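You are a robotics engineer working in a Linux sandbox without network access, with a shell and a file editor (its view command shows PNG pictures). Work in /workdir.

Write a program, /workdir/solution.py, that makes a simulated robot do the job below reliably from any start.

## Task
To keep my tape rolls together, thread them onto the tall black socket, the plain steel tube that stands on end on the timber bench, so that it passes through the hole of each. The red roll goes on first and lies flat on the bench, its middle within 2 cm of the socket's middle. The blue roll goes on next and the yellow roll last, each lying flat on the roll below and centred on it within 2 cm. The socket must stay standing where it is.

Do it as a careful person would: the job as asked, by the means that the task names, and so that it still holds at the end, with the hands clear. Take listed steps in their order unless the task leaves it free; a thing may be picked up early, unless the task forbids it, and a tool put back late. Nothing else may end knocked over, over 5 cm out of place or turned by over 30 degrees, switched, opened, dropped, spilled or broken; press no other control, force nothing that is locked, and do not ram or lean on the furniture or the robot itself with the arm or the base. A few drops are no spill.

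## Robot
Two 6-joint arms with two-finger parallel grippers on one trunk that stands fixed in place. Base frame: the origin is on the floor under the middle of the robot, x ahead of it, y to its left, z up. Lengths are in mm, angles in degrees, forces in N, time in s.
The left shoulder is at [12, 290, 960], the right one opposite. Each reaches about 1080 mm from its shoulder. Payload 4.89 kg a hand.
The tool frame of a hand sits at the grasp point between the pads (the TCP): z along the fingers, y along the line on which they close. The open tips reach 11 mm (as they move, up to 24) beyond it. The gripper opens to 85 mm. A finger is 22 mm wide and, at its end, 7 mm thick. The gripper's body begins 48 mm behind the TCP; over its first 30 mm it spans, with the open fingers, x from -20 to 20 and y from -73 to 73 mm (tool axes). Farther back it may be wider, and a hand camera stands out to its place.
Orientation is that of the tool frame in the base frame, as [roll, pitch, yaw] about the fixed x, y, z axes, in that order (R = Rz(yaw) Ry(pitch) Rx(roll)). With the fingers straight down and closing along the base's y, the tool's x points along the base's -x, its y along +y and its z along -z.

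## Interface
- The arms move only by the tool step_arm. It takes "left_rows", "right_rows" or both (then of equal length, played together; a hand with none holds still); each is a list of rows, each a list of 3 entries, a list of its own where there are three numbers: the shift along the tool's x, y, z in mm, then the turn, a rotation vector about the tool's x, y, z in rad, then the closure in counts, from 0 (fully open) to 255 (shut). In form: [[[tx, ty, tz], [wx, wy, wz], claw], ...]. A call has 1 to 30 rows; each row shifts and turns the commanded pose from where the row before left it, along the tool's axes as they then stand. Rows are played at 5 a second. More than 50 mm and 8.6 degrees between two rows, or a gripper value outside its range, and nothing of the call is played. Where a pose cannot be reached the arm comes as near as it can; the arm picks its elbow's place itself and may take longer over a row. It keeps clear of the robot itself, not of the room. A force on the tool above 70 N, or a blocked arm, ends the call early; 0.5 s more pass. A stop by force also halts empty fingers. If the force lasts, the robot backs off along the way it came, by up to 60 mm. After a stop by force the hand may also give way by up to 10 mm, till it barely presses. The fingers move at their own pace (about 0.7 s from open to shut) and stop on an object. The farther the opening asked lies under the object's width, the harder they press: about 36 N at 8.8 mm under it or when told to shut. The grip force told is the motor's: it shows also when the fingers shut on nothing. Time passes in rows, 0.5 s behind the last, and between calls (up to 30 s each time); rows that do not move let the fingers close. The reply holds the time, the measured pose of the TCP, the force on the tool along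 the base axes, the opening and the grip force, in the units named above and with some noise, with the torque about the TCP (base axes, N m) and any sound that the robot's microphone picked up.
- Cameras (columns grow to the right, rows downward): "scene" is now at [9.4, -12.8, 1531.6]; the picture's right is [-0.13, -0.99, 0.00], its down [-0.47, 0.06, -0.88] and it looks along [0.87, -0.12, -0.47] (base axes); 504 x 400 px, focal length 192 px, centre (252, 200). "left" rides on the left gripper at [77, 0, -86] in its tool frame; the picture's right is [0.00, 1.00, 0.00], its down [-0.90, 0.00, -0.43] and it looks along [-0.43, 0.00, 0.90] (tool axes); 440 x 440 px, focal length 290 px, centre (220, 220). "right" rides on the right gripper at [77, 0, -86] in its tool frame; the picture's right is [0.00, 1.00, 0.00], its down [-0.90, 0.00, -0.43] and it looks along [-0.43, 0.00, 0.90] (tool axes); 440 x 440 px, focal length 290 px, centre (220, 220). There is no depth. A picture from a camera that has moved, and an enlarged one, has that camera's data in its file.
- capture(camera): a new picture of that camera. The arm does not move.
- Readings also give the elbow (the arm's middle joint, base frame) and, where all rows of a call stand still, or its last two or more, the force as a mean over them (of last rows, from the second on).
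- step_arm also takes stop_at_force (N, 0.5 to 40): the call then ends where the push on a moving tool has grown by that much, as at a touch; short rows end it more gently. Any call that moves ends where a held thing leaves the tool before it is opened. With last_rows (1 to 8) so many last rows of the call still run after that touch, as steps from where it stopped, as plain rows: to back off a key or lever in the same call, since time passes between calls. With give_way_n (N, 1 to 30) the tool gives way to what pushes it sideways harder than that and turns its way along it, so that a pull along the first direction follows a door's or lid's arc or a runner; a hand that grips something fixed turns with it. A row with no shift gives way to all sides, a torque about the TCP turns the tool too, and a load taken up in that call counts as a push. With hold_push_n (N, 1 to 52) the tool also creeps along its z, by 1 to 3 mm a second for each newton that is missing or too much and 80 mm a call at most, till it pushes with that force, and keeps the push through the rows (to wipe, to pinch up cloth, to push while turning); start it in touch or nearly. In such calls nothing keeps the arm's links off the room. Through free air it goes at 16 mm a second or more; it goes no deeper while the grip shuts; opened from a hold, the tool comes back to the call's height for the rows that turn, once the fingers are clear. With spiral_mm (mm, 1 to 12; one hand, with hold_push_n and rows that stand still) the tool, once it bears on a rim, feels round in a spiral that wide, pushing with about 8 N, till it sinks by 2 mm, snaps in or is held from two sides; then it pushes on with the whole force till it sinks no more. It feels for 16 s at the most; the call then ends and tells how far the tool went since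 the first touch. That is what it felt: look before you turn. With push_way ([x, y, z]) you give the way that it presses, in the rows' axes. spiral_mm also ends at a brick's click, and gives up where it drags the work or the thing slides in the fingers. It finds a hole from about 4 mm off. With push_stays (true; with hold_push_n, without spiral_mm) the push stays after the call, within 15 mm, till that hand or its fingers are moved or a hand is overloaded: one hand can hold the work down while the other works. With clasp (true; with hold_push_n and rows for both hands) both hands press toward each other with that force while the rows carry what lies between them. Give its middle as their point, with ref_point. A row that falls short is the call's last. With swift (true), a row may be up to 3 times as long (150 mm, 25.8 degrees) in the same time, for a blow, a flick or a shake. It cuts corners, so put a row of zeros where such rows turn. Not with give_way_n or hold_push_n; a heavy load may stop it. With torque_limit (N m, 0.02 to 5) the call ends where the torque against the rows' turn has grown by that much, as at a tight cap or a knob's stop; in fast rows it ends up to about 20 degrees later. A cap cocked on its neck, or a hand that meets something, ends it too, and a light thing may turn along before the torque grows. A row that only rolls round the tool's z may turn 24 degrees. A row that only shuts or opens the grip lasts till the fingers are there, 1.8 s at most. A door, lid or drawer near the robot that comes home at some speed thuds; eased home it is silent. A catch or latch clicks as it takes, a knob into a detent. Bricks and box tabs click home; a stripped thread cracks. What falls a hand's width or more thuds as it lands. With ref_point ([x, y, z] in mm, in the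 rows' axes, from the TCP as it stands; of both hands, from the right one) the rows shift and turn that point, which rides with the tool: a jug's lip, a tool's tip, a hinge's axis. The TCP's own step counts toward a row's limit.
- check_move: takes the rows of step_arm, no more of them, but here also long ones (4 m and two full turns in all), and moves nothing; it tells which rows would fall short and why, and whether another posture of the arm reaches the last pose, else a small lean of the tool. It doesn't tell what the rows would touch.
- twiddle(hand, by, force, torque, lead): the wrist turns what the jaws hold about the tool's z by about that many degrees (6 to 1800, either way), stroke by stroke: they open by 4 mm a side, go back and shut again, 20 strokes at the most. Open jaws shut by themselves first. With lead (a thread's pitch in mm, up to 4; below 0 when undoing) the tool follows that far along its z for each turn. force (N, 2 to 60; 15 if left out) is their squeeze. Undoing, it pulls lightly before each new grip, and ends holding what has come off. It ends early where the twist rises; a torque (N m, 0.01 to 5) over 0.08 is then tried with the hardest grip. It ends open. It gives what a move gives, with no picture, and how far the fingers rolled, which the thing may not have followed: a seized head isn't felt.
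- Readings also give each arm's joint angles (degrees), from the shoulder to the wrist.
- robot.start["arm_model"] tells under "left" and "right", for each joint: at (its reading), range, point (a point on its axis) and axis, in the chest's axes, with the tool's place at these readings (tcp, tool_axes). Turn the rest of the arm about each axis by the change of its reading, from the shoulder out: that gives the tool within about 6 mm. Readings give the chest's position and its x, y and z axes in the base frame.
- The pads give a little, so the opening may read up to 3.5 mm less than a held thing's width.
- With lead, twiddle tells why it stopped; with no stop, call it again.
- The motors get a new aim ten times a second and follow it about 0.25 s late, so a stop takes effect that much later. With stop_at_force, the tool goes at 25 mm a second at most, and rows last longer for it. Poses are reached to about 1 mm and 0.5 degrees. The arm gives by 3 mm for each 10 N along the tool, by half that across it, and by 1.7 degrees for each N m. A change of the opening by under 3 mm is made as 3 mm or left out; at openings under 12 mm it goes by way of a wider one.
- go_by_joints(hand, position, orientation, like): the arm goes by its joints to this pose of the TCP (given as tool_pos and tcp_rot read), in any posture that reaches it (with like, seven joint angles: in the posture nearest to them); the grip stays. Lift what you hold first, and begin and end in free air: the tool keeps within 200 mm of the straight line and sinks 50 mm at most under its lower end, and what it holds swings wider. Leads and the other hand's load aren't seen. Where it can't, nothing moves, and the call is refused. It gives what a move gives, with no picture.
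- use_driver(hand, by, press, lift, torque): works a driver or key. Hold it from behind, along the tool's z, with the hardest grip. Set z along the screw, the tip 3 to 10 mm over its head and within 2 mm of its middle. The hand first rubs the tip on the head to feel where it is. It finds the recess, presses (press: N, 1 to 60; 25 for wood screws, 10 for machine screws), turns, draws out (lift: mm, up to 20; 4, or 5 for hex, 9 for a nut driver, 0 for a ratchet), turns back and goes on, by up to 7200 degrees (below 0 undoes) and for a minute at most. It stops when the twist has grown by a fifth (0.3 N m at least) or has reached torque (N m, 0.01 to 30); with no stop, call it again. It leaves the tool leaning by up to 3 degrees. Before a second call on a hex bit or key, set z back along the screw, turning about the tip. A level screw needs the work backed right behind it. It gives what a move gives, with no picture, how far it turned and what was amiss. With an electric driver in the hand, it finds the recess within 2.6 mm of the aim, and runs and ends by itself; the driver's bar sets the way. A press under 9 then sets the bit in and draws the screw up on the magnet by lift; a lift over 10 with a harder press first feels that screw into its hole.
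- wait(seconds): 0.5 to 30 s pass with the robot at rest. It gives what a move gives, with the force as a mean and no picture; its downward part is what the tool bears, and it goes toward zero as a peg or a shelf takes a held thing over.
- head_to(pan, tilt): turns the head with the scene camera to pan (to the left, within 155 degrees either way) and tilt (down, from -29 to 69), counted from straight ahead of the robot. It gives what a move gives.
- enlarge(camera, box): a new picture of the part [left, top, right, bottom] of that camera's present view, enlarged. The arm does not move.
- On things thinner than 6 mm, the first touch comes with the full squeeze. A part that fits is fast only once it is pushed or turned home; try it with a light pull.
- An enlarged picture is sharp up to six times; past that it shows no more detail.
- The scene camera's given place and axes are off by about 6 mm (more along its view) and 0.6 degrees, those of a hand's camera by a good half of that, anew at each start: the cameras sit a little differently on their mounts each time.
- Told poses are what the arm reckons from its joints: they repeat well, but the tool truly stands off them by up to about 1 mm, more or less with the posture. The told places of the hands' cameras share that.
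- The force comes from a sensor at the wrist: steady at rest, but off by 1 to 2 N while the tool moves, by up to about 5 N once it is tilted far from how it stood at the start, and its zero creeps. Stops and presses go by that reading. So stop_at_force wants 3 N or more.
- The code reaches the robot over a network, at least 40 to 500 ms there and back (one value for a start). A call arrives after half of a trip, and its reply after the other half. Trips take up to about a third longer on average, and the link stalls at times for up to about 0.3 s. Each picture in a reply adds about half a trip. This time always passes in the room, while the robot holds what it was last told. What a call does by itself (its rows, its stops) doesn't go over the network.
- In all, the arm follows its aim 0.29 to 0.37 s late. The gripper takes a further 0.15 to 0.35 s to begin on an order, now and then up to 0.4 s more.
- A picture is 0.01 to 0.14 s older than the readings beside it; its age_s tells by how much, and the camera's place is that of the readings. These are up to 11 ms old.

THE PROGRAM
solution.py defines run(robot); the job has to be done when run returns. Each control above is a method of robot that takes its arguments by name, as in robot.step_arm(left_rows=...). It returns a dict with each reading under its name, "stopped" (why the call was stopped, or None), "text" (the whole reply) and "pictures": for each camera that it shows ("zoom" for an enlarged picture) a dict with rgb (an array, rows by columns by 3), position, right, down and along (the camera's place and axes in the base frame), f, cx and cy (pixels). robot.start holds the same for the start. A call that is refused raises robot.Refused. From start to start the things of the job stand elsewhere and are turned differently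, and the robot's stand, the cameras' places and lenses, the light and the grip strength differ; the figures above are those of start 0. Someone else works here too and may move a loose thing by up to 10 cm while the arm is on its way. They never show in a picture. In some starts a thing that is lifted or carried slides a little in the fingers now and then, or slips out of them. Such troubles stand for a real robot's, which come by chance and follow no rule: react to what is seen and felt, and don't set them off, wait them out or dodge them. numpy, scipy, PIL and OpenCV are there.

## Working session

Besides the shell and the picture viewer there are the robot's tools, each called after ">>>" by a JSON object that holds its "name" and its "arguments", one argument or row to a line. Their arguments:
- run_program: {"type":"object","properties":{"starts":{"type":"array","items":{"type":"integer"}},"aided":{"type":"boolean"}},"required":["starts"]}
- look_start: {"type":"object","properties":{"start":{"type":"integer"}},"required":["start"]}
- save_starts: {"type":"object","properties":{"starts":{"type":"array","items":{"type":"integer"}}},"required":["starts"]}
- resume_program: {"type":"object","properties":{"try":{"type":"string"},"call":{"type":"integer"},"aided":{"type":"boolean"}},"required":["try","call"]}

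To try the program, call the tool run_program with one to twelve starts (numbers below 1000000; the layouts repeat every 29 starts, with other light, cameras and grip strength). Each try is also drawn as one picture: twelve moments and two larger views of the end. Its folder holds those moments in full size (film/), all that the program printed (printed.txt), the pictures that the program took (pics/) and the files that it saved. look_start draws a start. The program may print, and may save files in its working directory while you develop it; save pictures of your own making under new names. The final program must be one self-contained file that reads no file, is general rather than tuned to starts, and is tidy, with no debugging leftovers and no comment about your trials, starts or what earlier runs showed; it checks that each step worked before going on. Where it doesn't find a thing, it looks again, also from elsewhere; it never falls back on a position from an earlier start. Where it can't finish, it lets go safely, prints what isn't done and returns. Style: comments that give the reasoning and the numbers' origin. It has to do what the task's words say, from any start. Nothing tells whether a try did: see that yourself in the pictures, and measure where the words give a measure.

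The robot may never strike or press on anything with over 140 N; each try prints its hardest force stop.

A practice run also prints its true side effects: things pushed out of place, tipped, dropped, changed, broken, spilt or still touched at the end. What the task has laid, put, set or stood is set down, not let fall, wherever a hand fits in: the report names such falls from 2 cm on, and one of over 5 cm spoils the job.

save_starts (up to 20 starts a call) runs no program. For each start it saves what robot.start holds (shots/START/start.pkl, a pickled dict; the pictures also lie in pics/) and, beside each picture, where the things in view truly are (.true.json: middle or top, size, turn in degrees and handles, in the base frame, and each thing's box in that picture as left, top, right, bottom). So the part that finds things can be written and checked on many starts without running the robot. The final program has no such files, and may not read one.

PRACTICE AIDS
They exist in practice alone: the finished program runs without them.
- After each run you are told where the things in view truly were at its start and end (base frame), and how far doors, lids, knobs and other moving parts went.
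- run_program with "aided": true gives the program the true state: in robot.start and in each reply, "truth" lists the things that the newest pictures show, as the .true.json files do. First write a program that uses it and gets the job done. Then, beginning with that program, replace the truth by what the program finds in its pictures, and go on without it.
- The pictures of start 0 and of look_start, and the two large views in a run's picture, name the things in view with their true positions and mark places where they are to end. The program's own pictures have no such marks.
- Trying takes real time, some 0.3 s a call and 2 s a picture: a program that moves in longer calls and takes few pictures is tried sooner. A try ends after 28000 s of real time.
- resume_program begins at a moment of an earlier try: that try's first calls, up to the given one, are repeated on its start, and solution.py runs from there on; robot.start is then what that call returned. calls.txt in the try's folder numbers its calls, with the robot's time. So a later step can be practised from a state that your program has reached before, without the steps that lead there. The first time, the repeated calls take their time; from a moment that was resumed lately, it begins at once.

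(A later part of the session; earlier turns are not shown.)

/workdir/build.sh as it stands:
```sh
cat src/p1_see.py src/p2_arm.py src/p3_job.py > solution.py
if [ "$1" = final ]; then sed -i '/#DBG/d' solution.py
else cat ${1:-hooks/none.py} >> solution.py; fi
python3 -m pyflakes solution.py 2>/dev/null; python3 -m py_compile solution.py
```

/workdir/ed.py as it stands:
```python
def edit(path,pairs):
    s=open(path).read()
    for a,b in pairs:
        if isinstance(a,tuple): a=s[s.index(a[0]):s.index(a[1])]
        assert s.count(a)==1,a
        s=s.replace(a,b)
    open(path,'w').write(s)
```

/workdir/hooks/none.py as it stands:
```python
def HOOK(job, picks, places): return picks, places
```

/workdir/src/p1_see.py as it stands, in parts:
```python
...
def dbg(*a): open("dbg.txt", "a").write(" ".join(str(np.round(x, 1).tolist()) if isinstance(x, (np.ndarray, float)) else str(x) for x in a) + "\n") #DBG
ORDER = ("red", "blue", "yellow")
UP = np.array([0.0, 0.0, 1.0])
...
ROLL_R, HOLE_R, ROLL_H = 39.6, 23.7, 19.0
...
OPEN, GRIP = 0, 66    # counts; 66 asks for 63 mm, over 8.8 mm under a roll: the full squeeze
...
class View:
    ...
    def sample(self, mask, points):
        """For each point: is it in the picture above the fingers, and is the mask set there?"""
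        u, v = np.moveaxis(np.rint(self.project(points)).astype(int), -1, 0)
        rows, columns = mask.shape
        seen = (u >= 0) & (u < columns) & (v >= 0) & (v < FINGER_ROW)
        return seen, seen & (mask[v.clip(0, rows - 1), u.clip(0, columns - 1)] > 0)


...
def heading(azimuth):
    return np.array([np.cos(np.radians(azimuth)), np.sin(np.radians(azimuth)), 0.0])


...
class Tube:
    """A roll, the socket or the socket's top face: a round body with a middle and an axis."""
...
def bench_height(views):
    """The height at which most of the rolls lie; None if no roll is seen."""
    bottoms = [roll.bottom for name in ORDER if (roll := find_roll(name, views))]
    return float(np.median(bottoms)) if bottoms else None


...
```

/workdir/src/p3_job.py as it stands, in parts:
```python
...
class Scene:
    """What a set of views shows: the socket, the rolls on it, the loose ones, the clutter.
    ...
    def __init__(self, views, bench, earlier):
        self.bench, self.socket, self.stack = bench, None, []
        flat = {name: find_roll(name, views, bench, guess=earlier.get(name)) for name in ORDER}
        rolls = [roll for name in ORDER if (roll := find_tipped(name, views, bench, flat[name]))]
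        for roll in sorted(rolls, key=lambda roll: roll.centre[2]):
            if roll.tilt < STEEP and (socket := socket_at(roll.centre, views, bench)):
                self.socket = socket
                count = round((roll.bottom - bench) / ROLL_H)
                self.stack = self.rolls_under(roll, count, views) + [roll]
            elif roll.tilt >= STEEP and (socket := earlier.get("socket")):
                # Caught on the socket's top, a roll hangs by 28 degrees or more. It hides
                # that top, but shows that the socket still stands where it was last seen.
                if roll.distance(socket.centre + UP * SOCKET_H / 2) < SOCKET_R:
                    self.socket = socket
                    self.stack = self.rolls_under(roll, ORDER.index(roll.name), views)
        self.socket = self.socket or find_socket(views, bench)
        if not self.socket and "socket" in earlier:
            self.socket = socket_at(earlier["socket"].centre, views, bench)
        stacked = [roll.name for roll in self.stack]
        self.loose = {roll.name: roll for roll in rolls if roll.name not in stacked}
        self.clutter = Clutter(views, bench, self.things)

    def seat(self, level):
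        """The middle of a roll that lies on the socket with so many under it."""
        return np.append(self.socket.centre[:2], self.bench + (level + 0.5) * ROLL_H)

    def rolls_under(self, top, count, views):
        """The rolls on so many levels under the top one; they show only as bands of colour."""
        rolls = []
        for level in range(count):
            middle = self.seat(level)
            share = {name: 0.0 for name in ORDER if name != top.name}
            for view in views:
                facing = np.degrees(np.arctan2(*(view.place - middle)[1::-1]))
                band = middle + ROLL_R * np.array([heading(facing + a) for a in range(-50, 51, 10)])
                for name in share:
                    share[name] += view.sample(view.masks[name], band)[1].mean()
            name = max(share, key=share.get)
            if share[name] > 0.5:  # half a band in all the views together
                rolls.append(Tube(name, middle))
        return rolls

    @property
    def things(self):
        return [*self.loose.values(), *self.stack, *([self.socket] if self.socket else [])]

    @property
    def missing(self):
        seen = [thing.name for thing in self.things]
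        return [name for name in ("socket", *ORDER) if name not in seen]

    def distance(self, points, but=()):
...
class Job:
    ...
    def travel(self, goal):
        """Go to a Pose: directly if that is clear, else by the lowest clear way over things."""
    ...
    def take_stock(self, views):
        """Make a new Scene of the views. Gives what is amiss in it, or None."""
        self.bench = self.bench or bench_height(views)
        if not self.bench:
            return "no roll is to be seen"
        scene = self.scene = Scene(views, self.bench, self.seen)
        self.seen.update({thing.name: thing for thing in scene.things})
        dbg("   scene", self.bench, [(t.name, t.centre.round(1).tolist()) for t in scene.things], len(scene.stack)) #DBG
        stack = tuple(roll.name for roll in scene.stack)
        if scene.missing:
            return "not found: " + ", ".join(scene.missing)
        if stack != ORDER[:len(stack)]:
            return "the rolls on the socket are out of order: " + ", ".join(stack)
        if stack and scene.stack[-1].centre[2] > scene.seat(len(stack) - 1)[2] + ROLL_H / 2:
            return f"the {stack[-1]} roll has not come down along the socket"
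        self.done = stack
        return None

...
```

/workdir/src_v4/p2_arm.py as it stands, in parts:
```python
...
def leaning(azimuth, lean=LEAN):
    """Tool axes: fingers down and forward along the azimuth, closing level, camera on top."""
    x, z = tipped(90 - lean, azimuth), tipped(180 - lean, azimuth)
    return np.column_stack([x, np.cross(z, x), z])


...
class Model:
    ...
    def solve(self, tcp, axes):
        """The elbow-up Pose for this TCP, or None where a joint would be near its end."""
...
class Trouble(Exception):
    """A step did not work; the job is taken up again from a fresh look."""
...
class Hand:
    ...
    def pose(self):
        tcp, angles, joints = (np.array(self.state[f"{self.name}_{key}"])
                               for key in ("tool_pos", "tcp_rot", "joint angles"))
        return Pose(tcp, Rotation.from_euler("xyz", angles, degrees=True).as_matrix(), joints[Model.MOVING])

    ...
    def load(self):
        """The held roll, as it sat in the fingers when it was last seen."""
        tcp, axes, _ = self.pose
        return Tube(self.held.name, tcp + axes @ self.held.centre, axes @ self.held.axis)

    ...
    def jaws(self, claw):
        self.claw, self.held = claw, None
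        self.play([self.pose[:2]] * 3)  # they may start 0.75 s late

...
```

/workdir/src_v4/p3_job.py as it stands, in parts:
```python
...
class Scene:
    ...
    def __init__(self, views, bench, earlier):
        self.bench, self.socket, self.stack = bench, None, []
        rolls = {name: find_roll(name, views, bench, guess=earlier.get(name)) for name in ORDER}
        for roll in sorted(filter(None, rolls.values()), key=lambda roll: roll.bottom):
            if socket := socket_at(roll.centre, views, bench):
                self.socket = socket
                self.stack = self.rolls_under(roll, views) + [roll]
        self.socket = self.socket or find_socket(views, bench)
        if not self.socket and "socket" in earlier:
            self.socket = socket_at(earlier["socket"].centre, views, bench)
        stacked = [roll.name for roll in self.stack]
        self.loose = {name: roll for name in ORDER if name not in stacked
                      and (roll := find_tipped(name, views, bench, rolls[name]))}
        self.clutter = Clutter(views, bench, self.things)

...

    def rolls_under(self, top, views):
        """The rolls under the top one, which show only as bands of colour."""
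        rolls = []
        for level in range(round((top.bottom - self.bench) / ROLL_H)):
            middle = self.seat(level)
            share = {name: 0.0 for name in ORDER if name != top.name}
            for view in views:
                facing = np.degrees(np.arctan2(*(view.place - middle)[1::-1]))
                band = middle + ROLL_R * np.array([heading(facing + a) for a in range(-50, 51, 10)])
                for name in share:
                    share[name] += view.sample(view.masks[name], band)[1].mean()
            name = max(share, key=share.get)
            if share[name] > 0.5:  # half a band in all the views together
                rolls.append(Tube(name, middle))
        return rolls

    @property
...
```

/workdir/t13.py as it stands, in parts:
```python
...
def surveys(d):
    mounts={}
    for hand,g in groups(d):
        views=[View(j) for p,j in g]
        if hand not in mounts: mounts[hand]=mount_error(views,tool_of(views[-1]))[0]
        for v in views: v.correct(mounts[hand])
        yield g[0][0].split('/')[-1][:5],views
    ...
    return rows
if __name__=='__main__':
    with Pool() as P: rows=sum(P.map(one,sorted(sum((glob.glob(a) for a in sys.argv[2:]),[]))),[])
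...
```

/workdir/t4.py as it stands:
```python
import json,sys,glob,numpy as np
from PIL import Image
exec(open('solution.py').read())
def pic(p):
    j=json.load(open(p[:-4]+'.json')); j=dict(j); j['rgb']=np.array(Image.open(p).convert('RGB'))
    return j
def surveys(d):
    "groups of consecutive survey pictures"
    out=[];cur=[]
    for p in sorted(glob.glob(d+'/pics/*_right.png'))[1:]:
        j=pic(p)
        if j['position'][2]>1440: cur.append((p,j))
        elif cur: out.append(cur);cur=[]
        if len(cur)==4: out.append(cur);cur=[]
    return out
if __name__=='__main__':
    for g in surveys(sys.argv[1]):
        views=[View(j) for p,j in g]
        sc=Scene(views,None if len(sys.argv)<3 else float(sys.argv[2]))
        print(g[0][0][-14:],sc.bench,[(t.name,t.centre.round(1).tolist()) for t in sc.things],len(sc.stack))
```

```bash
cd /workdir && for s in 1 4 6 11 14 18; do echo "== $s"; grep -v "^   top\|^   travel\|^   plan\|^   mount\|^   see" runs/021_start$s/dbg.txt | cut -c1-190; done
```

```text
== 1
   scene 1070.1 [('red', [718.6, 197.6, 1079.3]), ('blue', [848.9, -125.6, 1079.7]), ('yellow', [687.9, 74.3, 1079.6]), ('socket', [855.9, -0.3, 1107.6])] 0
   grip 79.6 26.8 [715.6, 196.7, 1088.1]
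STAGE 13.2
TROUBLE staged drop 13 mm short 50.5 [845.2, 11.2, 1191.8]
   scene 1070.1 [('red', [825.2, 95.5, 1080.2]), ('blue', [849.0, -125.5, 1079.4]), ('yellow', [687.9, 74.3, 1079.6]), ('socket', [856.3, -0.9, 1107.6])] 0
   grip 79.2 26.6 [821.4, 94.9, 1089.1]
slip stopped in row 5 (right hand): the held thing left the tool; the commanded pose is now the measured one 63.2 [821.7, 95.3, 1152.3]
TROUBLE the red roll slipped out of the fingers 89.4 [821.7, 95.3, 1152.3]
   scene 1070.1 [('red', [829.2, 98.7, 1079.9]), ('blue', [849.0, -125.5, 1079.4]), ('yellow', [687.7, 74.1, 1080.1]), ('socket', [856.2, -0.9, 1107.6])] 0
   grip 79.2 26.7 [824.4, 98.9, 1087.9]
   down True [851.1, 0.1, 1088.3] -0.4
   scene 1070.1 [('blue', [849.0, -125.5, 1079.4]), ('yellow', [687.7, 74.1, 1080.1]), ('red', [855.1, -1.3, 1079.9]), ('socket', [852.5, -0.7, 1107.6])] 1
   grip 79.2 26.7 [845.0, -126.0, 1088.8]
STAGE 27.3
TROUBLE staged drop 27 mm short 193.0 [848.0, -27.9, 1192.2]
   scene 1070.1 [('blue', [825.8, -130.1, 1079.4]), ('yellow', [687.5, 74.1, 1080.2]), ('red', [856.5, 5.7, 1079.8]), ('socket', [852.6, -1.0, 1107.6])] 1
   grip 80.0 27.3 [821.1, -129.7, 1088.3]
   down True [849.5, -1.1, 1114.2] -1.3
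   scene 1070.1 [('yellow', [687.5, 74.1, 1080.2]), ('red', [852.8, -0.8, 1079.6]), ('blue', [852.8, -1.3, 1101.1]), ('socket', [852.8, -0.8, 1107.6])] 2
   grip 79.6 27.4 [683.7, 74.4, 1088.1]
slip stopped in row 9 (right hand): the held thing left the tool; the commanded pose is now the measured one 63.2 [684.2, 74.5, 1191.9]
TROUBLE the yellow roll slipped out of the fingers 285.3 [684.2, 74.5, 1191.9]
   scene 1070.1 [('yellow', [693.1, 77.1, 1080.4]), ('red', [853.0, -1.4, 1079.6]), ('blue', [852.8, -1.3, 1101.1]), ('socket', [853.0, -1.4, 1107.6])] 2
   grip 79.2 27.4 [690.5, 76.5, 1088.3]
slip stopped in row 5 (right hand): the held thing left the tool; the commanded pose is now the measured one 63.2 [690.2, 76.7, 1159.3]
TROUBLE the yellow roll slipped out of the fingers 324.6 [690.2, 76.7, 1159.3]
   scene 1070.1 [('yellow', [693.5, 75.0, 1079.9]), ('red', [852.6, -1.1, 1079.6]), ('blue', [852.8, -1.3, 1101.1]), ('socket', [852.6, -1.1, 1107.6])] 2
   grip 78.8 27.5 [690.6, 74.5, 1089.0]
STAGE 24.2
TROUBLE staged drop 24 mm short 372.8 [827.3, 9.5, 1192.3]
   scene 1070.1 [('yellow', [739.2, 49.3, 1080.9]), ('red', [853.0, -1.0, 1079.6]), ('blue', [857.5, -3.0, 1100.2]), ('socket', [853.0, -1.0, 1107.6])] 2
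   grip 79.2 26.7 [736.9, 46.9, 1088.8]
slip stopped in row 8 (right hand): the held thing left the tool; the commanded pose is now the measured one 63.2 [737.4, 47.1, 1190.8]
TROUBLE the yellow roll slipped out of the fingers 428.2 [737.4, 47.1, 1190.8]
   scene 1070.1 [('yellow', [751.6, 46.0, 1080.4]), ('red', [852.8, -0.8, 1079.6]), ('blue', [858.2, -2.9, 1099.2]), ('socket', [852.8, -0.8, 1107.6])] 2
   grip 79.6 26.5 [748.7, 43.5, 1089.0]
slip stopped in row 5 (right hand): the held thing left the tool; the commanded pose is now the measured one 63.2 [749.0, 43.8, 1159.9]
TROUBLE the yellow roll slipped out of the fingers 498.5 [749.0, 43.8, 1159.9]
   scene 1070.1 [('yellow', [745.2, 53.8, 1079.9]), ('red', [852.9, -1.0, 1079.6]), ('blue', [858.5, -3.3, 1099.1]), ('socket', [852.9, -1.0, 1107.6])] 2
   grip 79.6 26.4 [742.2, 52.0, 1089.2]
   down True [852.4, -3.9, 1127.6] -0.5
   scene 1070.1 [('red', [852.0, -0.7, 1079.6]), ('blue', [852.0, -0.7, 1098.6]), ('yellow', [855.3, -1.4, 1119.5]), ('socket', [852.0, -0.7, 1107.6])] 3
== 4
   scene 1071.3 [('red', [799.2, 200.1, 1080.7]), ('blue', [853.3, -114.1, 1080.8]), ('yellow', [708.1, -29.2, 1081.4]), ('socket', [872.9, 11.2, 1108.8])] 0
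   grip 79.6 42.8 [796.2, 197.4, 1088.6]
STAGE 12.2
TROUBLE staged drop 12 mm short 47.8 [865.4, 24.2, 1192.7]
   scene 1071.3 [('red', [827.1, 119.7, 1080.9]), ('blue', [853.4, -113.9, 1080.6]), ('yellow', [708.1, -29.2, 1081.4]), ('socket', [873.5, 10.5, 1108.8])] 0
   grip 78.8 42.6 [823.6, 118.6, 1089.4]
   down True [871.6, 11.3, 1089.7] -1.4
   scene 1071.3 [('blue', [853.4, -113.9, 1080.6]), ('yellow', [708.1, -29.2, 1081.4]), ('red', [873.9, 11.1, 1080.8]), ('socket', [868.3, 10.9, 1108.8])] 1
   grip 79.9 43.0 [850.4, -114.9, 1088.5]
slip stopped in row 7 (right hand): the held thing left the tool; the commanded pose is now the measured one 63.2 [850.0, -115.0, 1182.8]
TROUBLE the blue roll slipped out of the fingers 128.8 [850.0, -115.0, 1182.8]
   scene 1071.3 [('blue', [856.4, -116.4, 1080.8]), ('yellow', [708.1, -29.2, 1081.4]), ('red', [874.1, 10.8, 1080.6]), ('socket', [869.4, 10.7, 1108.8])] 1
   grip 79.9 42.2 [853.1, -117.8, 1089.5]
STAGE 29.5
TROUBLE staged drop 29 mm short 170.6 [863.4, -18.2, 1192.6]
   scene 1071.3 [('blue', [870.0, -112.7, 1080.0]), ('yellow', [708.0, -29.2, 1080.8]), ('red', [876.2, 17.2, 1080.4]), ('socket', [870.0, 10.6, 1108.8])] 1
   grip 79.9 43.1 [866.6, -114.0, 1088.7]
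   down True [869.3, 10.3, 1108.3] -3.0
   scene 1071.3 [('yellow', [708.3, -29.1, 1081.0]), ('red', [869.0, 11.4, 1080.8]), ('blue', [870.0, 10.4, 1099.8]), ('socket', [869.0, 11.4, 1108.8])] 2
   grip 79.9 42.8 [705.0, -30.0, 1089.5]
STAGE 20.6
TROUBLE staged drop 21 mm short 258.8 [845.3, 5.9, 1192.8]
   scene 1071.3 [('yellow', [726.4, 10.9, 1080.7]), ('red', [869.8, 10.1, 1080.8]), ('blue', [871.3, 10.3, 1099.9]), ('socket', [869.8, 10.1, 1108.8])] 2
   grip 79.6 43.2 [722.8, 9.7, 1089.1]
   down True [868.1, 9.8, 1126.9] -2.1
   scene 1071.3 [('red', [869.7, 10.7, 1080.8]), ('blue', [869.7, 10.7, 1099.8]), ('yellow', [872.0, 10.8, 1119.4]), ('socket', [869.7, 10.7, 1108.8])] 3
== 6
   scene 1069.2 [('red', [689.0, 242.3, 1078.6]), ('blue', [806.4, -91.7, 1078.7]), ('yellow', [661.7, 7.4, 1079.6]), ('socket', [926.9, -2.9, 1106.7])] 0
   grip 79.6 27.8 [686.1, 241.5, 1088.5]
STAGE 32.4
slip stopped in row 4 (right hand): the held thing left the tool; the commanded pose is now the measured one 63.2 [759.2, 185.7, 1191.9]
TROUBLE the red roll slipped out of the fingers 41.8 [759.2, 185.7, 1191.9]
   scene 1069.2 [('red', [711.5, 226.5, 1078.9]), ('blue', [806.3, -91.8, 1078.3]), ('yellow', [660.8, 7.3, 1080.2]), ('socket', [926.6, -2.9, 1106.7])] 0
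   grip 79.6 27.8 [709.1, 225.7, 1088.6]
   down True [923.2, -1.8, 1088.4] -0.5
   scene 1069.2 [('blue', [806.3, -91.8, 1078.3]), ('yellow', [660.8, 7.3, 1080.2]), ('red', [925.1, -3.9, 1078.5]), ('socket', [921.4, -3.5, 1106.7])] 1
   grip 79.6 27.8 [803.4, -90.8, 1088.7]
STAGE 23.3
TROUBLE staged drop 23 mm short 128.9 [899.6, -17.2, 1191.3]
   scene 1069.2 [('blue', [808.7, -73.2, 1078.1]), ('yellow', [661.2, 7.2, 1079.9]), ('red', [932.6, 0.8, 1078.1]), ('socket', [924.3, -2.2, 1106.7])] 1
   grip 79.6 28.2 [806.1, -72.5, 1088.7]
   down True [922.8, -1.1, 1113.5] -2.2
   scene 1069.2 [('yellow', [661.3, 7.3, 1080.1]), ('red', [923.8, -2.4, 1078.7]), ('blue', [924.3, -3.1, 1098.5]), ('socket', [923.8, -2.4, 1106.7])] 2
   grip 78.9 28.3 [658.6, 7.7, 1087.8]
STAGE 13.0
TROUBLE staged drop 13 mm short 218.4 [908.1, -2.5, 1190.7]
   scene 1069.2 [('yellow', [849.3, -41.6, 1079.8]), ('red', [923.0, -2.2, 1078.7]), ('blue', [928.8, -3.1, 1098.5]), ('socket', [923.0, -2.2, 1106.7])] 2
   grip 79.6 27.5 [848.1, -40.9, 1088.5]
   down True [924.7, -0.9, 1126.7] -0.8
   scene 1069.2 [('red', [921.7, -1.7, 1078.7]), ('blue', [921.7, -1.7, 1097.7]), ('yellow', [926.9, -2.5, 1117.7]), ('socket', [921.7, -1.7, 1106.7])] 3
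== 11
   scene 1070.4 [('red', [755.8, 242.0, 1079.7]), ('blue', [786.4, -77.5, 1079.9]), ('yellow', [626.5, 29.2, 1081.2]), ('socket', [823.9, 38.9, 1107.9])] 0
   grip 78.8 36.4 [753.6, 239.7, 1089.2]
STAGE 19.4
TROUBLE staged drop 19 mm short 46.2 [816.2, 59.2, 1191.7]
   scene 1070.4 [('red', [798.5, 134.4, 1080.3]), ('blue', [787.1, -77.3, 1079.4]), ('yellow', [626.5, 29.2, 1081.2]), ('socket', [824.1, 39.0, 1107.9])] 0
   grip 79.2 36.5 [796.5, 132.9, 1089.6]
   down True [820.1, 39.8, 1089.6] 0.2
   scene 1070.4 [('blue', [787.1, -77.3, 1079.4]), ('yellow', [626.5, 29.2, 1081.2]), ('red', [822.2, 39.8, 1079.7]), ('socket', [819.6, 39.0, 1107.9])] 1
   grip 79.2 36.7 [783.9, -79.7, 1090.1]
STAGE 32.6
TROUBLE staged drop 33 mm short 134.9 [807.8, 7.0, 1192.5]
   scene 1070.4 [('blue', [736.0, -61.0, 1079.3]), ('yellow', [626.5, 29.2, 1081.2]), ('red', [826.1, 43.5, 1079.2]), ('socket', [819.6, 38.4, 1107.9])] 1
   grip 78.8 37.1 [733.0, -61.9, 1089.4]
   down True [818.0, 38.0, 1108.3] -2.0
   scene 1070.4 [('yellow', [626.6, 29.3, 1081.7]), ('red', [820.2, 39.3, 1079.9]), ('blue', [821.8, 39.6, 1098.6]), ('socket', [820.2, 39.3, 1107.9])] 2
   grip 79.6 36.2 [623.6, 27.8, 1088.9]
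STAGE 28.5
TROUBLE staged drop 29 mm short 222.9 [788.5, 37.2, 1192.6]
   scene 1070.4 [('yellow', [650.5, 30.7, 1081.1]), ('red', [820.6, 38.3, 1079.9]), ('blue', [827.7, 40.3, 1098.5]), ('socket', [820.6, 38.3, 1107.9])] 2
   grip 79.2 36.6 [647.9, 29.3, 1089.5]
   down True [819.5, 36.9, 1127.7] -0.9
   scene 1070.4 [('red', [818.8, 38.4, 1079.9]), ('yellow', [822.2, 38.2, 1119.5]), ('socket', [818.8, 38.4, 1107.9])] 2
   scene 1070.4 [('red', [817.6, 37.9, 1079.9]), ('blue', [817.6, 37.9, 1098.9]), ('yellow', [822.2, 38.2, 1119.5]), ('socket', [817.6, 37.9, 1107.9])] 3
== 14
   scene 1069.1 [('red', [756.2, 156.3, 1078.6]), ('blue', [818.5, -69.6, 1078.5]), ('yellow', [698.5, 50.2, 1079.1]), ('socket', [805.8, 25.3, 1106.6])] 0
   grip 79.4 33.7 [754.6, 154.2, 1089.0]
slip stopped in row 8 (right hand): the held thing left the tool; the commanded pose is now the measured one 63.1 [754.7, 154.3, 1190.5]
TROUBLE the red roll slipped out of the fingers 38.5 [754.7, 154.3, 1190.5]
   scene 1069.1 [('red', [736.0, 189.4, 1109.3]), ('blue', [818.5, -69.2, 1078.2]), ('yellow', [698.1, 50.4, 1079.5]), ('socket', [805.5, 25.5, 1106.6])] 0
   grip 80.9 33.5 [736.7, 191.4, 1104.8]
   aside [780.0, 200.0, 1078.6] 130.9 30.7 10.0 54.4
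   down True [779.7, 203.6, 1105.8] 0.7
   scene 1069.1 [('red', [774.8, 185.2, 1077.9]), ('blue', [818.9, -68.9, 1077.2]), ('yellow', [698.4, 51.1, 1078.0]), ('socket', [804.6, 25.7, 1106.6])] 0
   grip 79.4 33.6 [773.4, 185.3, 1088.4]
STAGE 22.1
TROUBLE staged drop 22 mm short 178.1 [798.0, 49.2, 1190.6]
   scene 1069.1 [('red', [771.4, 112.9, 1078.1]), ('blue', [819.0, -68.8, 1077.2]), ('yellow', [693.5, 50.0, 1078.7]), ('socket', [804.4, 25.8, 1106.6])] 0
   grip 79.0 33.6 [770.2, 110.4, 1089.2]
   down True [802.4, 27.0, 1089.5] 1.4
   scene 1069.1 [('blue', [818.5, -69.4, 1078.3]), ('yellow', [693.5, 49.1, 1079.2]), ('red', [803.8, 24.6, 1078.6]), ('socket', [802.3, 26.0, 1106.6])] 1
   grip 78.7 33.8 [817.9, -71.7, 1089.4]
STAGE 31.2
TROUBLE staged drop 31 mm short 300.6 [805.6, -6.6, 1190.4]
   scene 1069.1 [('blue', [803.4, -119.5, 1078.4]), ('yellow', [693.1, 49.0, 1079.6]), ('red', [806.1, 30.3, 1078.6]), ('socket', [802.1, 25.7, 1106.6])] 1
   grip 79.0 34.1 [800.9, -120.0, 1088.4]
   down True [801.9, 25.5, 1109.7] 0.3
   scene 1069.1 [('yellow', [693.5, 49.3, 1079.0]), ('red', [802.5, 25.8, 1078.6]), ('blue', [805.1, 25.4, 1097.3]), ('socket', [802.5, 25.8, 1106.6])] 2
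   grip 79.0 34.2 [692.1, 48.8, 1089.6]
slip stopped in row 5 (right hand): the held thing left the tool; the commanded pose is now the measured one 63.1 [692.1, 48.8, 1152.0]
TROUBLE the yellow roll slipped out of the fingers 393.1 [692.1, 48.8, 1152.0]
   scene 1069.1 [('yellow', [695.0, 58.0, 1079.2]), ('red', [802.3, 25.8, 1078.6]), ('blue', [805.1, 25.4, 1097.3]), ('socket', [802.3, 25.8, 1106.6])] 2
   grip 79.4 33.3 [693.5, 57.1, 1090.0]
STAGE 24.7
TROUBLE staged drop 25 mm short 432.9 [775.8, 32.5, 1190.9]
   scene 1069.1 [('yellow', [657.1, 65.4, 1079.3]), ('red', [802.6, 26.0, 1078.6]), ('blue', [807.8, 25.2, 1098.2]), ('socket', [802.6, 26.0, 1106.6])] 2
   grip 79.4 34.0 [653.5, 64.2, 1088.8]
slip stopped in row 9 (right hand): the held thing left the tool; the commanded pose is now the measured one 63.1 [654.2, 64.3, 1191.5]
TROUBLE the yellow roll slipped out of the fingers 465.5 [654.2, 64.3, 1191.5]
   scene 1069.1 [('yellow', [665.4, 86.6, 1079.4]), ('red', [802.9, 25.6, 1078.6]), ('blue', [808.1, 25.1, 1097.7]), ('socket', [802.9, 25.6, 1106.6])] 2
   grip 80.2 34.1 [664.0, 84.4, 1090.0]
   down True [803.0, 22.5, 1128.4] 0.2
   scene 1069.1 [('red', [801.7, 26.0, 1078.6]), ('blue', [801.7, 26.0, 1097.6]), ('yellow', [803.7, 24.6, 1118.0]), ('socket', [801.7, 26.0, 1106.6])] 3
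== 18
   scene 1071.3 [('red', [753.5, 236.0, 1078.7]), ('blue', [776.6, -114.9, 1081.2]), ('yellow', [661.6, 29.1, 1080.8]), ('socket', [840.5, 29.4, 1108.8])] 0
   grip 80.0 30.1 [748.2, 238.4, 1088.0]
STAGE 24.1
TROUBLE staged drop 24 mm short 43.6 [828.7, 51.4, 1193.3]
   scene 1071.3 [('red', [769.0, 116.3, 1079.8]), ('blue', [777.2, -114.8, 1080.6]), ('yellow', [661.6, 29.1, 1080.8]), ('socket', [841.1, 28.5, 1108.8])] 0
   grip 79.4 30.1 [764.0, 119.9, 1088.5]
   down True [836.6, 32.8, 1088.6] -1.7
   scene 1071.3 [('blue', [777.4, -114.7, 1080.4]), ('yellow', [661.6, 29.1, 1080.8]), ('red', [840.0, 27.8, 1081.2]), ('socket', [838.3, 29.0, 1108.8])] 1
   grip 78.7 30.1 [773.2, -110.9, 1088.9]
STAGE 23.8
TROUBLE staged drop 24 mm short 124.5 [824.7, 7.4, 1193.2]
   scene 1071.3 [('blue', [788.6, -88.3, 1080.2]), ('yellow', [661.8, 29.3, 1081.2]), ('red', [841.5, 31.2, 1081.9]), ('socket', [838.2, 28.9, 1108.8])] 1
   grip 79.7 29.9 [783.9, -84.3, 1089.0]
   down True [835.9, 32.5, 1107.9] -3.3
   scene 1071.3 [('yellow', [661.8, 29.3, 1081.2]), ('red', [838.0, 28.9, 1080.8]), ('blue', [839.7, 28.0, 1101.3]), ('socket', [838.0, 28.9, 1108.8])] 2
   grip 79.7 29.4 [657.2, 31.6, 1089.0]
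STAGE 19.7
TROUBLE staged drop 20 mm short 206.0 [815.7, 29.0, 1193.0]
   scene 1071.3 [('yellow', [687.3, 14.9, 1081.2]), ('red', [837.6, 28.9, 1080.8]), ('blue', [840.5, 29.4, 1101.2]), ('socket', [837.6, 28.9, 1108.8])] 2
   grip 80.0 29.7 [683.9, 17.7, 1088.1]
   down True [836.4, 32.6, 1126.4] -2.8
   scene 1071.3 [('red', [837.9, 29.6, 1080.8]), ('blue', [837.9, 29.6, 1099.8]), ('yellow', [839.5, 28.2, 1120.7]), ('socket', [837.9, 29.6, 1108.8])] 3
```

```bash
cd /workdir && sh build.sh && cat > t20.py <<'EOF'
"""band shares under the top roll, in recorded surveys"""
import sys
from t13 import *
t4.Clutter=lambda *a:True
def one(d):
    known={};bench=None;out=[]
    for n,views in surveys(d):
        bench=bench or bench_height(views)
        t4.find_tipped=lambda n,v,b,f:f
        sc=Scene(views,bench,known); known.update({t.name:t for t in sc.things})
        if sc.stack and sc.stack[-1].name!='red':
            top=sc.stack[-1]
            for level in range(ORDER.index(top.name)):
                row={}
                for dz in (4,0,-4,-8):
                    middle=sc.seat(level)+UP*dz
                    sh={name:0.0 for name in ORDER if name!=top.name}
                    for view in views:
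                        facing=np.degrees(np.arctan2(*(view.place-middle)[1::-1]))
                        band=middle+ROLL_R*np.array([heading(facing+a) for a in range(-50,51,10)])
                        for name in sh: sh[name]+=view.sample(view.masks[name],band)[1].mean()
                    own=sh.pop(ORDER[level]); row[dz]=(round(float(own),1),round(float(max(sh.values())),1))
                out.append((d[5:],n,top.name,level,row))
    return out
if __name__=='__main__':
    with Pool() as P: rows=sum(P.map(one,sorted(sum((glob.glob(a) for a in sys.argv[1:]),[]))),[])
    for dz in (4,0,-4,-8):
        a=np.array([r[4][dz] for r in rows]); print(dz,'own',np.percentile(a[:,0],[0,2,10,50]).round(1),'other',np.percentile(a[:,1],[50,90,98,100]).round(1))
    for r in sorted(rows,key=lambda r:r[4][0][0])[:14]: print(r)
EOF
time python3 t20.py 'runs/021_*' 'runs/01[4568]_*'; python3 - <<'EOF'
from PIL import Image
import json,numpy as np,glob
F=sorted(glob.glob('/workdir/runs/021_start11/pics/*_right.png'))[-9:]
W=Image.new('RGB',(1500,600))
for i,n in enumerate(F):
    j=json.load(open(n[:-4]+'.json')); A=np.array([j['right'],j['down'],j['along']]); l=A@(np.array([824,38,1100])-j['position'])
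    u,v=j['cx']+j['f']*l[0]/l[2],j['cy']+j['f']*l[1]/l[2]
    W.paste(Image.open(n).convert('RGB').crop((int(u-45),int(v-45),int(u+45),int(v+45))).resize((300,300),Image.LANCZOS),(300*(i%5),300*(i//5)))
W.save('/workdir/v/s.png')
EOF
```

```text
4 own [0.7 1.5 2.1 2.9] other [0.  0.  1.2 1.3]
0 own [0.3 1.6 2.1 3. ] other [0.  0.  1.2 1.4]
-4 own [0.  0.2 0.8 2.4] other [0.  0.  1.4 1.5]
-8 own [0.  0.  0.  0.7] other [0.  1.2 1.6 1.7]
('021_start11', '168_r', 'yellow', 1, {4: (0.7, 0.0), 0: (0.3, 0.0), -4: (0.1, 0.3), -8: (0.0, 1.7)})
('021_start14', '295_r', 'yellow', 1, {4: (2.3, 0.0), 0: (1.3, 0.0), -4: (0.0, 0.0), -8: (0.0, 1.5)})
('021_start6', '164_r', 'yellow', 1, {4: (3.3, 0.0), 0: (1.6, 0.0), -4: (0.3, 0.0), -8: (0.0, 1.0)})
('016_start7', '311_l', 'yellow', 1, {4: (2.4, 0.0), 0: (1.7, 0.0), -4: (0.1, 0.0), -8: (0.0, 0.7)})
('018_start23', '139_r', 'blue', 0, {4: (2.0, 0.1), 0: (1.7, 0.7), -4: (1.5, 1.2), -8: (0.8, 1.5)})
('021_start1', '290_r', 'yellow', 1, {4: (3.1, 0.0), 0: (1.7, 0.0), -4: (0.7, 0.0), -8: (0.2, 1.7)})
('016_start7', '250_l', 'blue', 0, {4: (1.5, 1.1), 0: (1.8, 1.1), -4: (1.5, 1.2), -8: (0.7, 1.2)})
('014_start43', '172_r', 'yellow', 1, {4: (2.5, 0.0), 0: (1.9, 0.0), -4: (0.8, 0.0), -8: (0.3, 1.2)})
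('021_start11', '168_r', 'yellow', 0, {4: (2.5, 0.0), 0: (1.9, 0.0), -4: (0.7, 0.0), -8: (0.2, 0.0)})
('016_start12', '160_r', 'blue', 0, {4: (2.1, 0.5), 0: (2.0, 1.2), -4: (1.9, 1.5), -8: (1.4, 1.6)})
('021_start11', '117_r', 'blue', 0, {4: (1.5, 0.0), 0: (2.0, 0.0), -4: (1.0, 0.0), -8: (0.2, 0.0)})
('021_start6', '136_r', 'blue', 0, {4: (2.3, 0.9), 0: (2.0, 1.1), -4: (0.9, 1.5), -8: (0.1, 1.6)})
('018_start7', '175_r', 'blue', 0, {4: (1.6, 1.2), 0: (2.1, 1.4), -4: (1.8, 1.4), -8: (0.6, 1.4)})
('021_start11', '140_r', 'blue', 0, {4: (2.5, 0.0), 0: (2.2, 0.0), -4: (1.3, 0.0), -8: (0.4, 0.0)})
real	3m1.099s
user	5m9.412s
sys	0m3.490s
```

View /workdir/v/s.png

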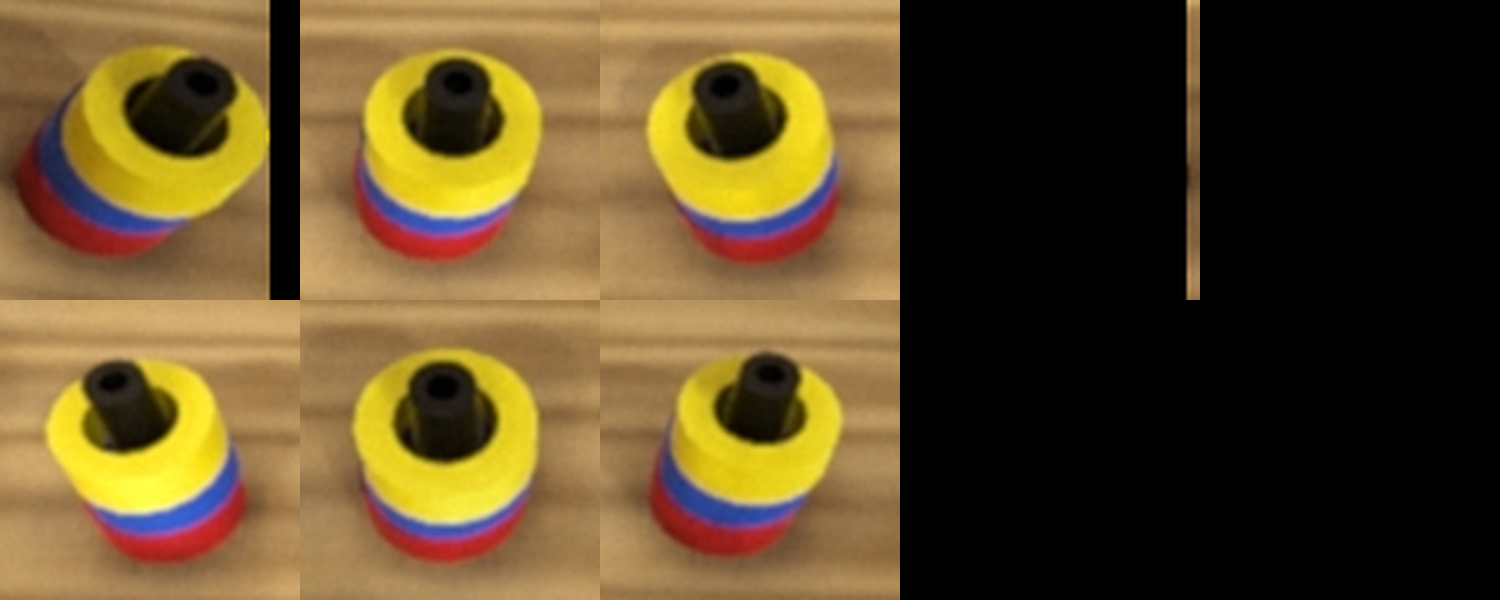

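```bash
cd /workdir && sed -i 's/for dz in (4,0,-4,-8)/for dz in (0,4,6,8,10)/g' t20.py && time python3 t20.py 'runs/021_*' 'runs/01[4568]_*' | cut -c1-200
```

```text
0 own [0.3 1.6 2.1 3. ] other [0.  0.  1.2 1.4]
4 own [0.7 1.5 2.1 2.9] other [0.  0.  1.2 1.3]
6 own [0.4 0.7 1.2 2.4] other [0.  0.  1.2 1.3]
8 own [0.  0.  0.2 1.2] other [0.  0.  1.2 1.3]
10 own [0.  0.  0.  0.3] other [0.  0.  1.2 1.3]
('021_start11', '168_r', 'yellow', 1, {0: (0.3, 0.0), 4: (0.7, 0.0), 6: (0.9, 0.0), 8: (0.6, 0.0), 10: (0.5, 0.0)})
('021_start14', '295_r', 'yellow', 1, {0: (1.3, 0.0), 4: (2.3, 0.0), 6: (2.2, 0.0), 8: (1.7, 0.0), 10: (0.5, 0.0)})
('021_start6', '164_r', 'yellow', 1, {0: (1.6, 0.0), 4: (3.3, 0.0), 6: (3.2, 0.0), 8: (2.7, 0.0), 10: (1.8, 0.0)})
('016_start7', '311_l', 'yellow', 1, {0: (1.7, 0.0), 4: (2.4, 0.0), 6: (2.4, 0.0), 8: (2.0, 0.0), 10: (0.8, 0.0)})
('018_start23', '139_r', 'blue', 0, {0: (1.7, 0.7), 4: (2.0, 0.1), 6: (1.9, 0.0), 8: (0.9, 0.0), 10: (0.1, 0.0)})
('021_start1', '290_r', 'yellow', 1, {0: (1.7, 0.0), 4: (3.1, 0.0), 6: (2.8, 0.0), 8: (2.5, 0.0), 10: (1.5, 0.0)})
('016_start7', '250_l', 'blue', 0, {0: (1.8, 1.1), 4: (1.5, 1.1), 6: (1.5, 1.1), 8: (0.9, 1.1), 10: (0.5, 1.1)})
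('014_start43', '172_r', 'yellow', 1, {0: (1.9, 0.0), 4: (2.5, 0.0), 6: (2.3, 0.0), 8: (1.9, 0.0), 10: (0.9, 0.0)})
('021_start11', '168_r', 'yellow', 0, {0: (1.9, 0.0), 4: (2.5, 0.0), 6: (2.5, 0.0), 8: (2.5, 0.0), 10: (2.1, 0.0)})
('016_start12', '160_r', 'blue', 0, {0: (2.0, 1.2), 4: (2.1, 0.5), 6: (1.5, 0.0), 8: (0.3, 0.0), 10: (0.0, 0.0)})
('021_start11', '117_r', 'blue', 0, {0: (2.0, 0.0), 4: (1.5, 0.0), 6: (0.8, 0.0), 8: (0.2, 0.0), 10: (0.0, 0.0)})
('021_start6', '136_r', 'blue', 0, {0: (2.0, 1.1), 4: (2.3, 0.9), 6: (2.1, 0.5), 8: (1.7, 0.0), 10: (0.5, 0.0)})
('018_start7', '175_r', 'blue', 0, {0: (2.1, 1.4), 4: (1.6, 1.2), 6: (1.2, 1.3), 8: (0.9, 1.3), 10: (0.4, 1.2)})
('021_start11', '140_r', 'blue', 0, {0: (2.2, 0.0), 4: (2.5, 0.0), 6: (2.4, 0.0), 8: (2.1, 0.0), 10: (1.1, 0.0)})
real	3m6.318s
user	5m13.295s
sys	0m2.854s
```

```bash
cd /workdir && python3 - <<'EOF'
from ed import edit
edit('src/p3_job.py',[
('''                self.socket = socket
                count = round((roll.bottom - bench) / ROLL_H)
                self.stack = self.rolls_under(roll, count, views) + [roll]
''','''                self.socket = socket
                self.stack = self.rolls_under(roll, views) + [roll]
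'''),
("self.rolls_under(roll, ORDER.index(roll.name), views)","self.rolls_under(roll, views)"),
(("    def rolls_under(self, top, count, views):","    @property\n    def things"),
'''    def rolls_under(self, top, views):
        """Those rolls due before the top one that show under it, each as a band of colour."""
        # A roll may sit 8 mm off the socket's middle, which shifts its band up or down.
        heights = np.outer([-3, 0, 3, 6], UP)[:, None]
        rolls = []
        for level, name in enumerate(ORDER[:ORDER.index(top.name)]):
            middle, share = self.seat(level), 0.0
            for view in views:
                facing = np.degrees(np.arctan2(*(view.place - middle)[1::-1]))
                band = middle + ROLL_R * np.array([heading(facing + a) for a in range(-50, 51, 10)])
                share += view.sample(view.masks[name], band + heights)[1].any(0).mean()
            if share > 0.5:  # half a band in all the views together
                rolls.append(Tube(name, middle))
        return rolls

'''),
('''        if stack and scene.stack[-1].centre[2] > scene.seat(len(stack) - 1)[2] + ROLL_H / 2:
            return f"the {stack[-1]} roll has not come down along the socket"
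''','''        if stack and abs(scene.stack[-1].centre - scene.seat(len(stack) - 1))[2] > ROLL_H / 2:
            return f"the {stack[-1]} roll does not lie at its height on the socket"
'''),
])
EOF
cat > hooks/hang.py <<'EOF'
# the blue and the yellow roll are let go up to three times, 5 to 12 mm short of the socket
def HOOK(job, picks, places): return picks, places
N = Counter()
_thread = Job.thread
def thread(self, hold):
    hand, n = self.hand, len(self.scene.stack)
    if n and N[n] < 1:
        N[n] += 1
        rng = np.random.default_rng(int(hand.pose.tcp[1] ** 2))
        short = rng.uniform(5, 11)
        back = (hand.pose.tcp - hold.high.tcp) * [1, 1, 0]
        at = hold.high.tcp + short * back / np.linalg.norm(back)
        az = np.degrees(np.arctan2(*hold.high.axes[1::-1, 2]))
        ps = [p for d in (0, 5, -5, 10, -10, 20, -20) if (p := hand.model.solve(at, leaning(az + d))) and p.side == hand.pose.side]
        if ps:
            dbg("STAGE", float(short))
            self.travel(ps[0])
            hand.jaws(OPEN)
            raise Trouble(f"staged drop {short:.0f} mm short")
    _thread(self, hold)
Job.thread = thread
EOF
sh build.sh; grep -n "step_arm\|capture" runs/020_start13/calls.txt | sed -n '226,232p'
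```

```text
226:226 464.9 s capture
227:227 467.8 s step_arm
228:228 470.0 s step_arm
229:229 472.4 s step_arm
230:230 476.4 s step_arm
231:231 476.4 s capture
232:232 478.9 s step_arm
```

```bash
cd /workdir && cat > hooks/seed.py <<'EOF'
def HOOK(job, picks, places): return picks, places
_init = Job.__init__
def init(self, robot):
    _init(self, robot); self.seen["socket"] = Tube("socket", [851.0, -16.8, 1108.0]); self.bench = 1070.5
Job.__init__ = init
EOF
sh build.sh hooks/seed.py
```

```text
(no output)
```

>>> {"name": "resume_program", "arguments": {
  "try": "020_start13",
  "call": 237
}}

```text
start 13: the program ran to its end; ended at 591 s after 56 calls; force stops 0; side effects: none; picture: runs/022_start13/film.png
truly, at the start (base frame, mm): tape roll middle [711.0, 188.0, 1080.0], turned -84.0 degrees; tape roll middle [764.0, -207.0, 1080.0], turned -49.0 degrees; tape roll middle [680.0, -47.0, 1080.0], turned -85.0 degrees; impact socket middle [856.0, -17.0, 1107.0], turned -90.0 degrees; shop rag middle [644.0, -200.0, 1071.0], its own corners [[591.0, -101.0, 1071.0], [599.0, -300.0, 1071.0], [604.0, -302.0, 1073.0], [592.0, -104.0, 1074.0]], 52% lying open; polish tin middle [670.0, 310.0, 1130.0], turned -90.0 degrees
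truly, at the end (base frame, mm): tape roll middle [858.0, -17.0, 1079.0], turned -68.0 degrees; tape roll middle [857.0, -21.0, 1099.0], turned -60.0 degrees; tape roll middle [857.0, -21.0, 1118.0], turned -80.0 degrees; impact socket middle [860.0, -21.0, 1107.0], turned -78.0 degrees; shop rag middle [645.0, -197.0, 1071.0], its own corners [[592.0, -98.0, 1071.0], [600.0, -297.0, 1071.0], [605.0, -299.0, 1073.0], [594.0, -101.0, 1074.0]], 53% lying open; hardware pack middle [720.0, -400.0, 1125.0], turned -76.0 degrees; funnel middle [670.0, 600.0, 1140.0], turned -90.0 degrees; flashlight middle [683.0, 720.0, 1088.0], turned -90.0 degrees; tackle box lid latch middle [783.0, 600.0, 1295.0], turned to 0.0 degrees (shut 0.0, open 70.0); wax tin middle [680.0, 470.0, 1135.0], turned -90.0 degrees; clamp middle [900.0, -335.0, 1195.0], turned -90.0 degrees
truly, parts that move: black chest third drawer slides from 0 (shut) to 213 (open) mm: 0 at the start, 0 to 0 on the way, 0 at the end; black chest fourth drawer slides from 0 (shut) to 213 (open) mm: 0 at the start, 0 to 0 on the way, 0 at the end; black tool case lid turns from 0 (shut) to 105 (open) degrees: -0 at the start, -0 to -0 on the way, -0 at the end; tackle box lid latch turns from 0 (shut) to 70 (open) degrees: 0 at the start, 0 to 0 on the way, 0 at the end
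Done: the red, blue and yellow rolls lie on the socket in that order.
```

```bash
cd /workdir && cut -c1-210 runs/022_start13/dbg.txt
```

```text
   mount right [3.4, -0.0, 0.7] 100.0
   scene 1070.5 [('blue', [661.3, 140.9, 1080.2]), ('yellow', [681.2, -51.0, 1080.5]), ('red', [857.7, -16.4, 1080.7]), ('socket', [856.3, -21.3, 1108.0])] 1
   plan blue [{'r-1/46': 80, 'r+1/46': 64, 'r-1/28': 74, 'r+1/28': 79, 'r-1/10': 69, 'r+1/10': 71, 'l+1/46': 45, 'l-1/46': 72, 'l+1/28': 49, 'l-1/28': 68, 'l+1/10': 27, 'l-1/10': 30}, {'r-1/46': 64, 'r+1/46': 1
   travel [658.0, 140.0, 1192.0] right 1 80.7 25
   see blue [660.8, 140.2, 1079.3] 1.5 1.0
   see blue [660.4, 139.8, 1078.9] 0.2 1.0
   grip 79.2 33.8 [657.2, 138.7, 1088.0]
   see blue [660.7, 139.7, 1078.8] 0.7 1.0
   travel [853.0, -21.0, 1192.0] right 1 28.9 25
   see blue [856.9, -21.2, 1180.9] 1.1 1.0
   top [859.5, -21.3, 1145.5] 0.9
   down True [853.4, -21.1, 1107.5] -2.7
   travel [500.0, -290.0, 1350.0] right 1 40.8 25
   travel [500.0, -100.0, 1350.0] right 1 151.0 25
   travel [500.0, 90.0, 1350.0] right 1 151.0 25
   travel [500.0, 280.0, 1350.0] right 1 152.3 25
   scene 1070.5 [('yellow', [681.4, -50.9, 1080.3]), ('red', [856.4, -20.6, 1080.0]), ('blue', [857.7, -20.6, 1100.0]), ('socket', [856.4, -20.6, 1108.0])] 2
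   plan yellow [{'r-1/46': 123, 'r+1/46': 102, 'r-1/28': 119, 'r+1/28': 89, 'r-1/10': 90, 'r+1/10': 75, 'l+1/46': 59, 'l-1/46': 115, 'l+1/28': 57, 'l-1/28': 114, 'l+1/10': 86, 'l-1/10': 94}, {'r-1/46': 101, 'r+
   travel [678.0, -51.0, 1192.0] right 1 73.7 25
   see yellow [680.4, -51.7, 1079.9] 2.9 0.9
   see yellow [680.3, -52.4, 1079.3] 0.4 1.0
   grip 79.2 33.5 [676.1, -52.6, 1089.0]
   see yellow [680.2, -52.5, 1079.0] 0.9 1.0
   travel [853.0, -21.0, 1192.0] right 1 31.9 25
   see yellow [857.0, -21.0, 1181.3] 1.4 1.0
   top [859.8, -21.1, 1145.5] 0.9
   down True [853.3, -21.0, 1126.5] -2.3
   travel [500.0, -290.0, 1350.0] right 1 42.1 25
   travel [500.0, -100.0, 1350.0] right 1 151.0 25
   travel [500.0, 90.0, 1350.0] right 1 151.0 25
   travel [500.0, 280.0, 1350.0] right 1 155.8 25
   scene 1070.5 [('red', [858.5, -20.2, 1080.0]), ('blue', [858.5, -20.2, 1099.0]), ('yellow', [857.7, -20.2, 1119.1]), ('socket', [858.5, -20.2, 1108.0])] 3
   travel [500.0, -290.0, 1350.0] right 1 141.1 25
```

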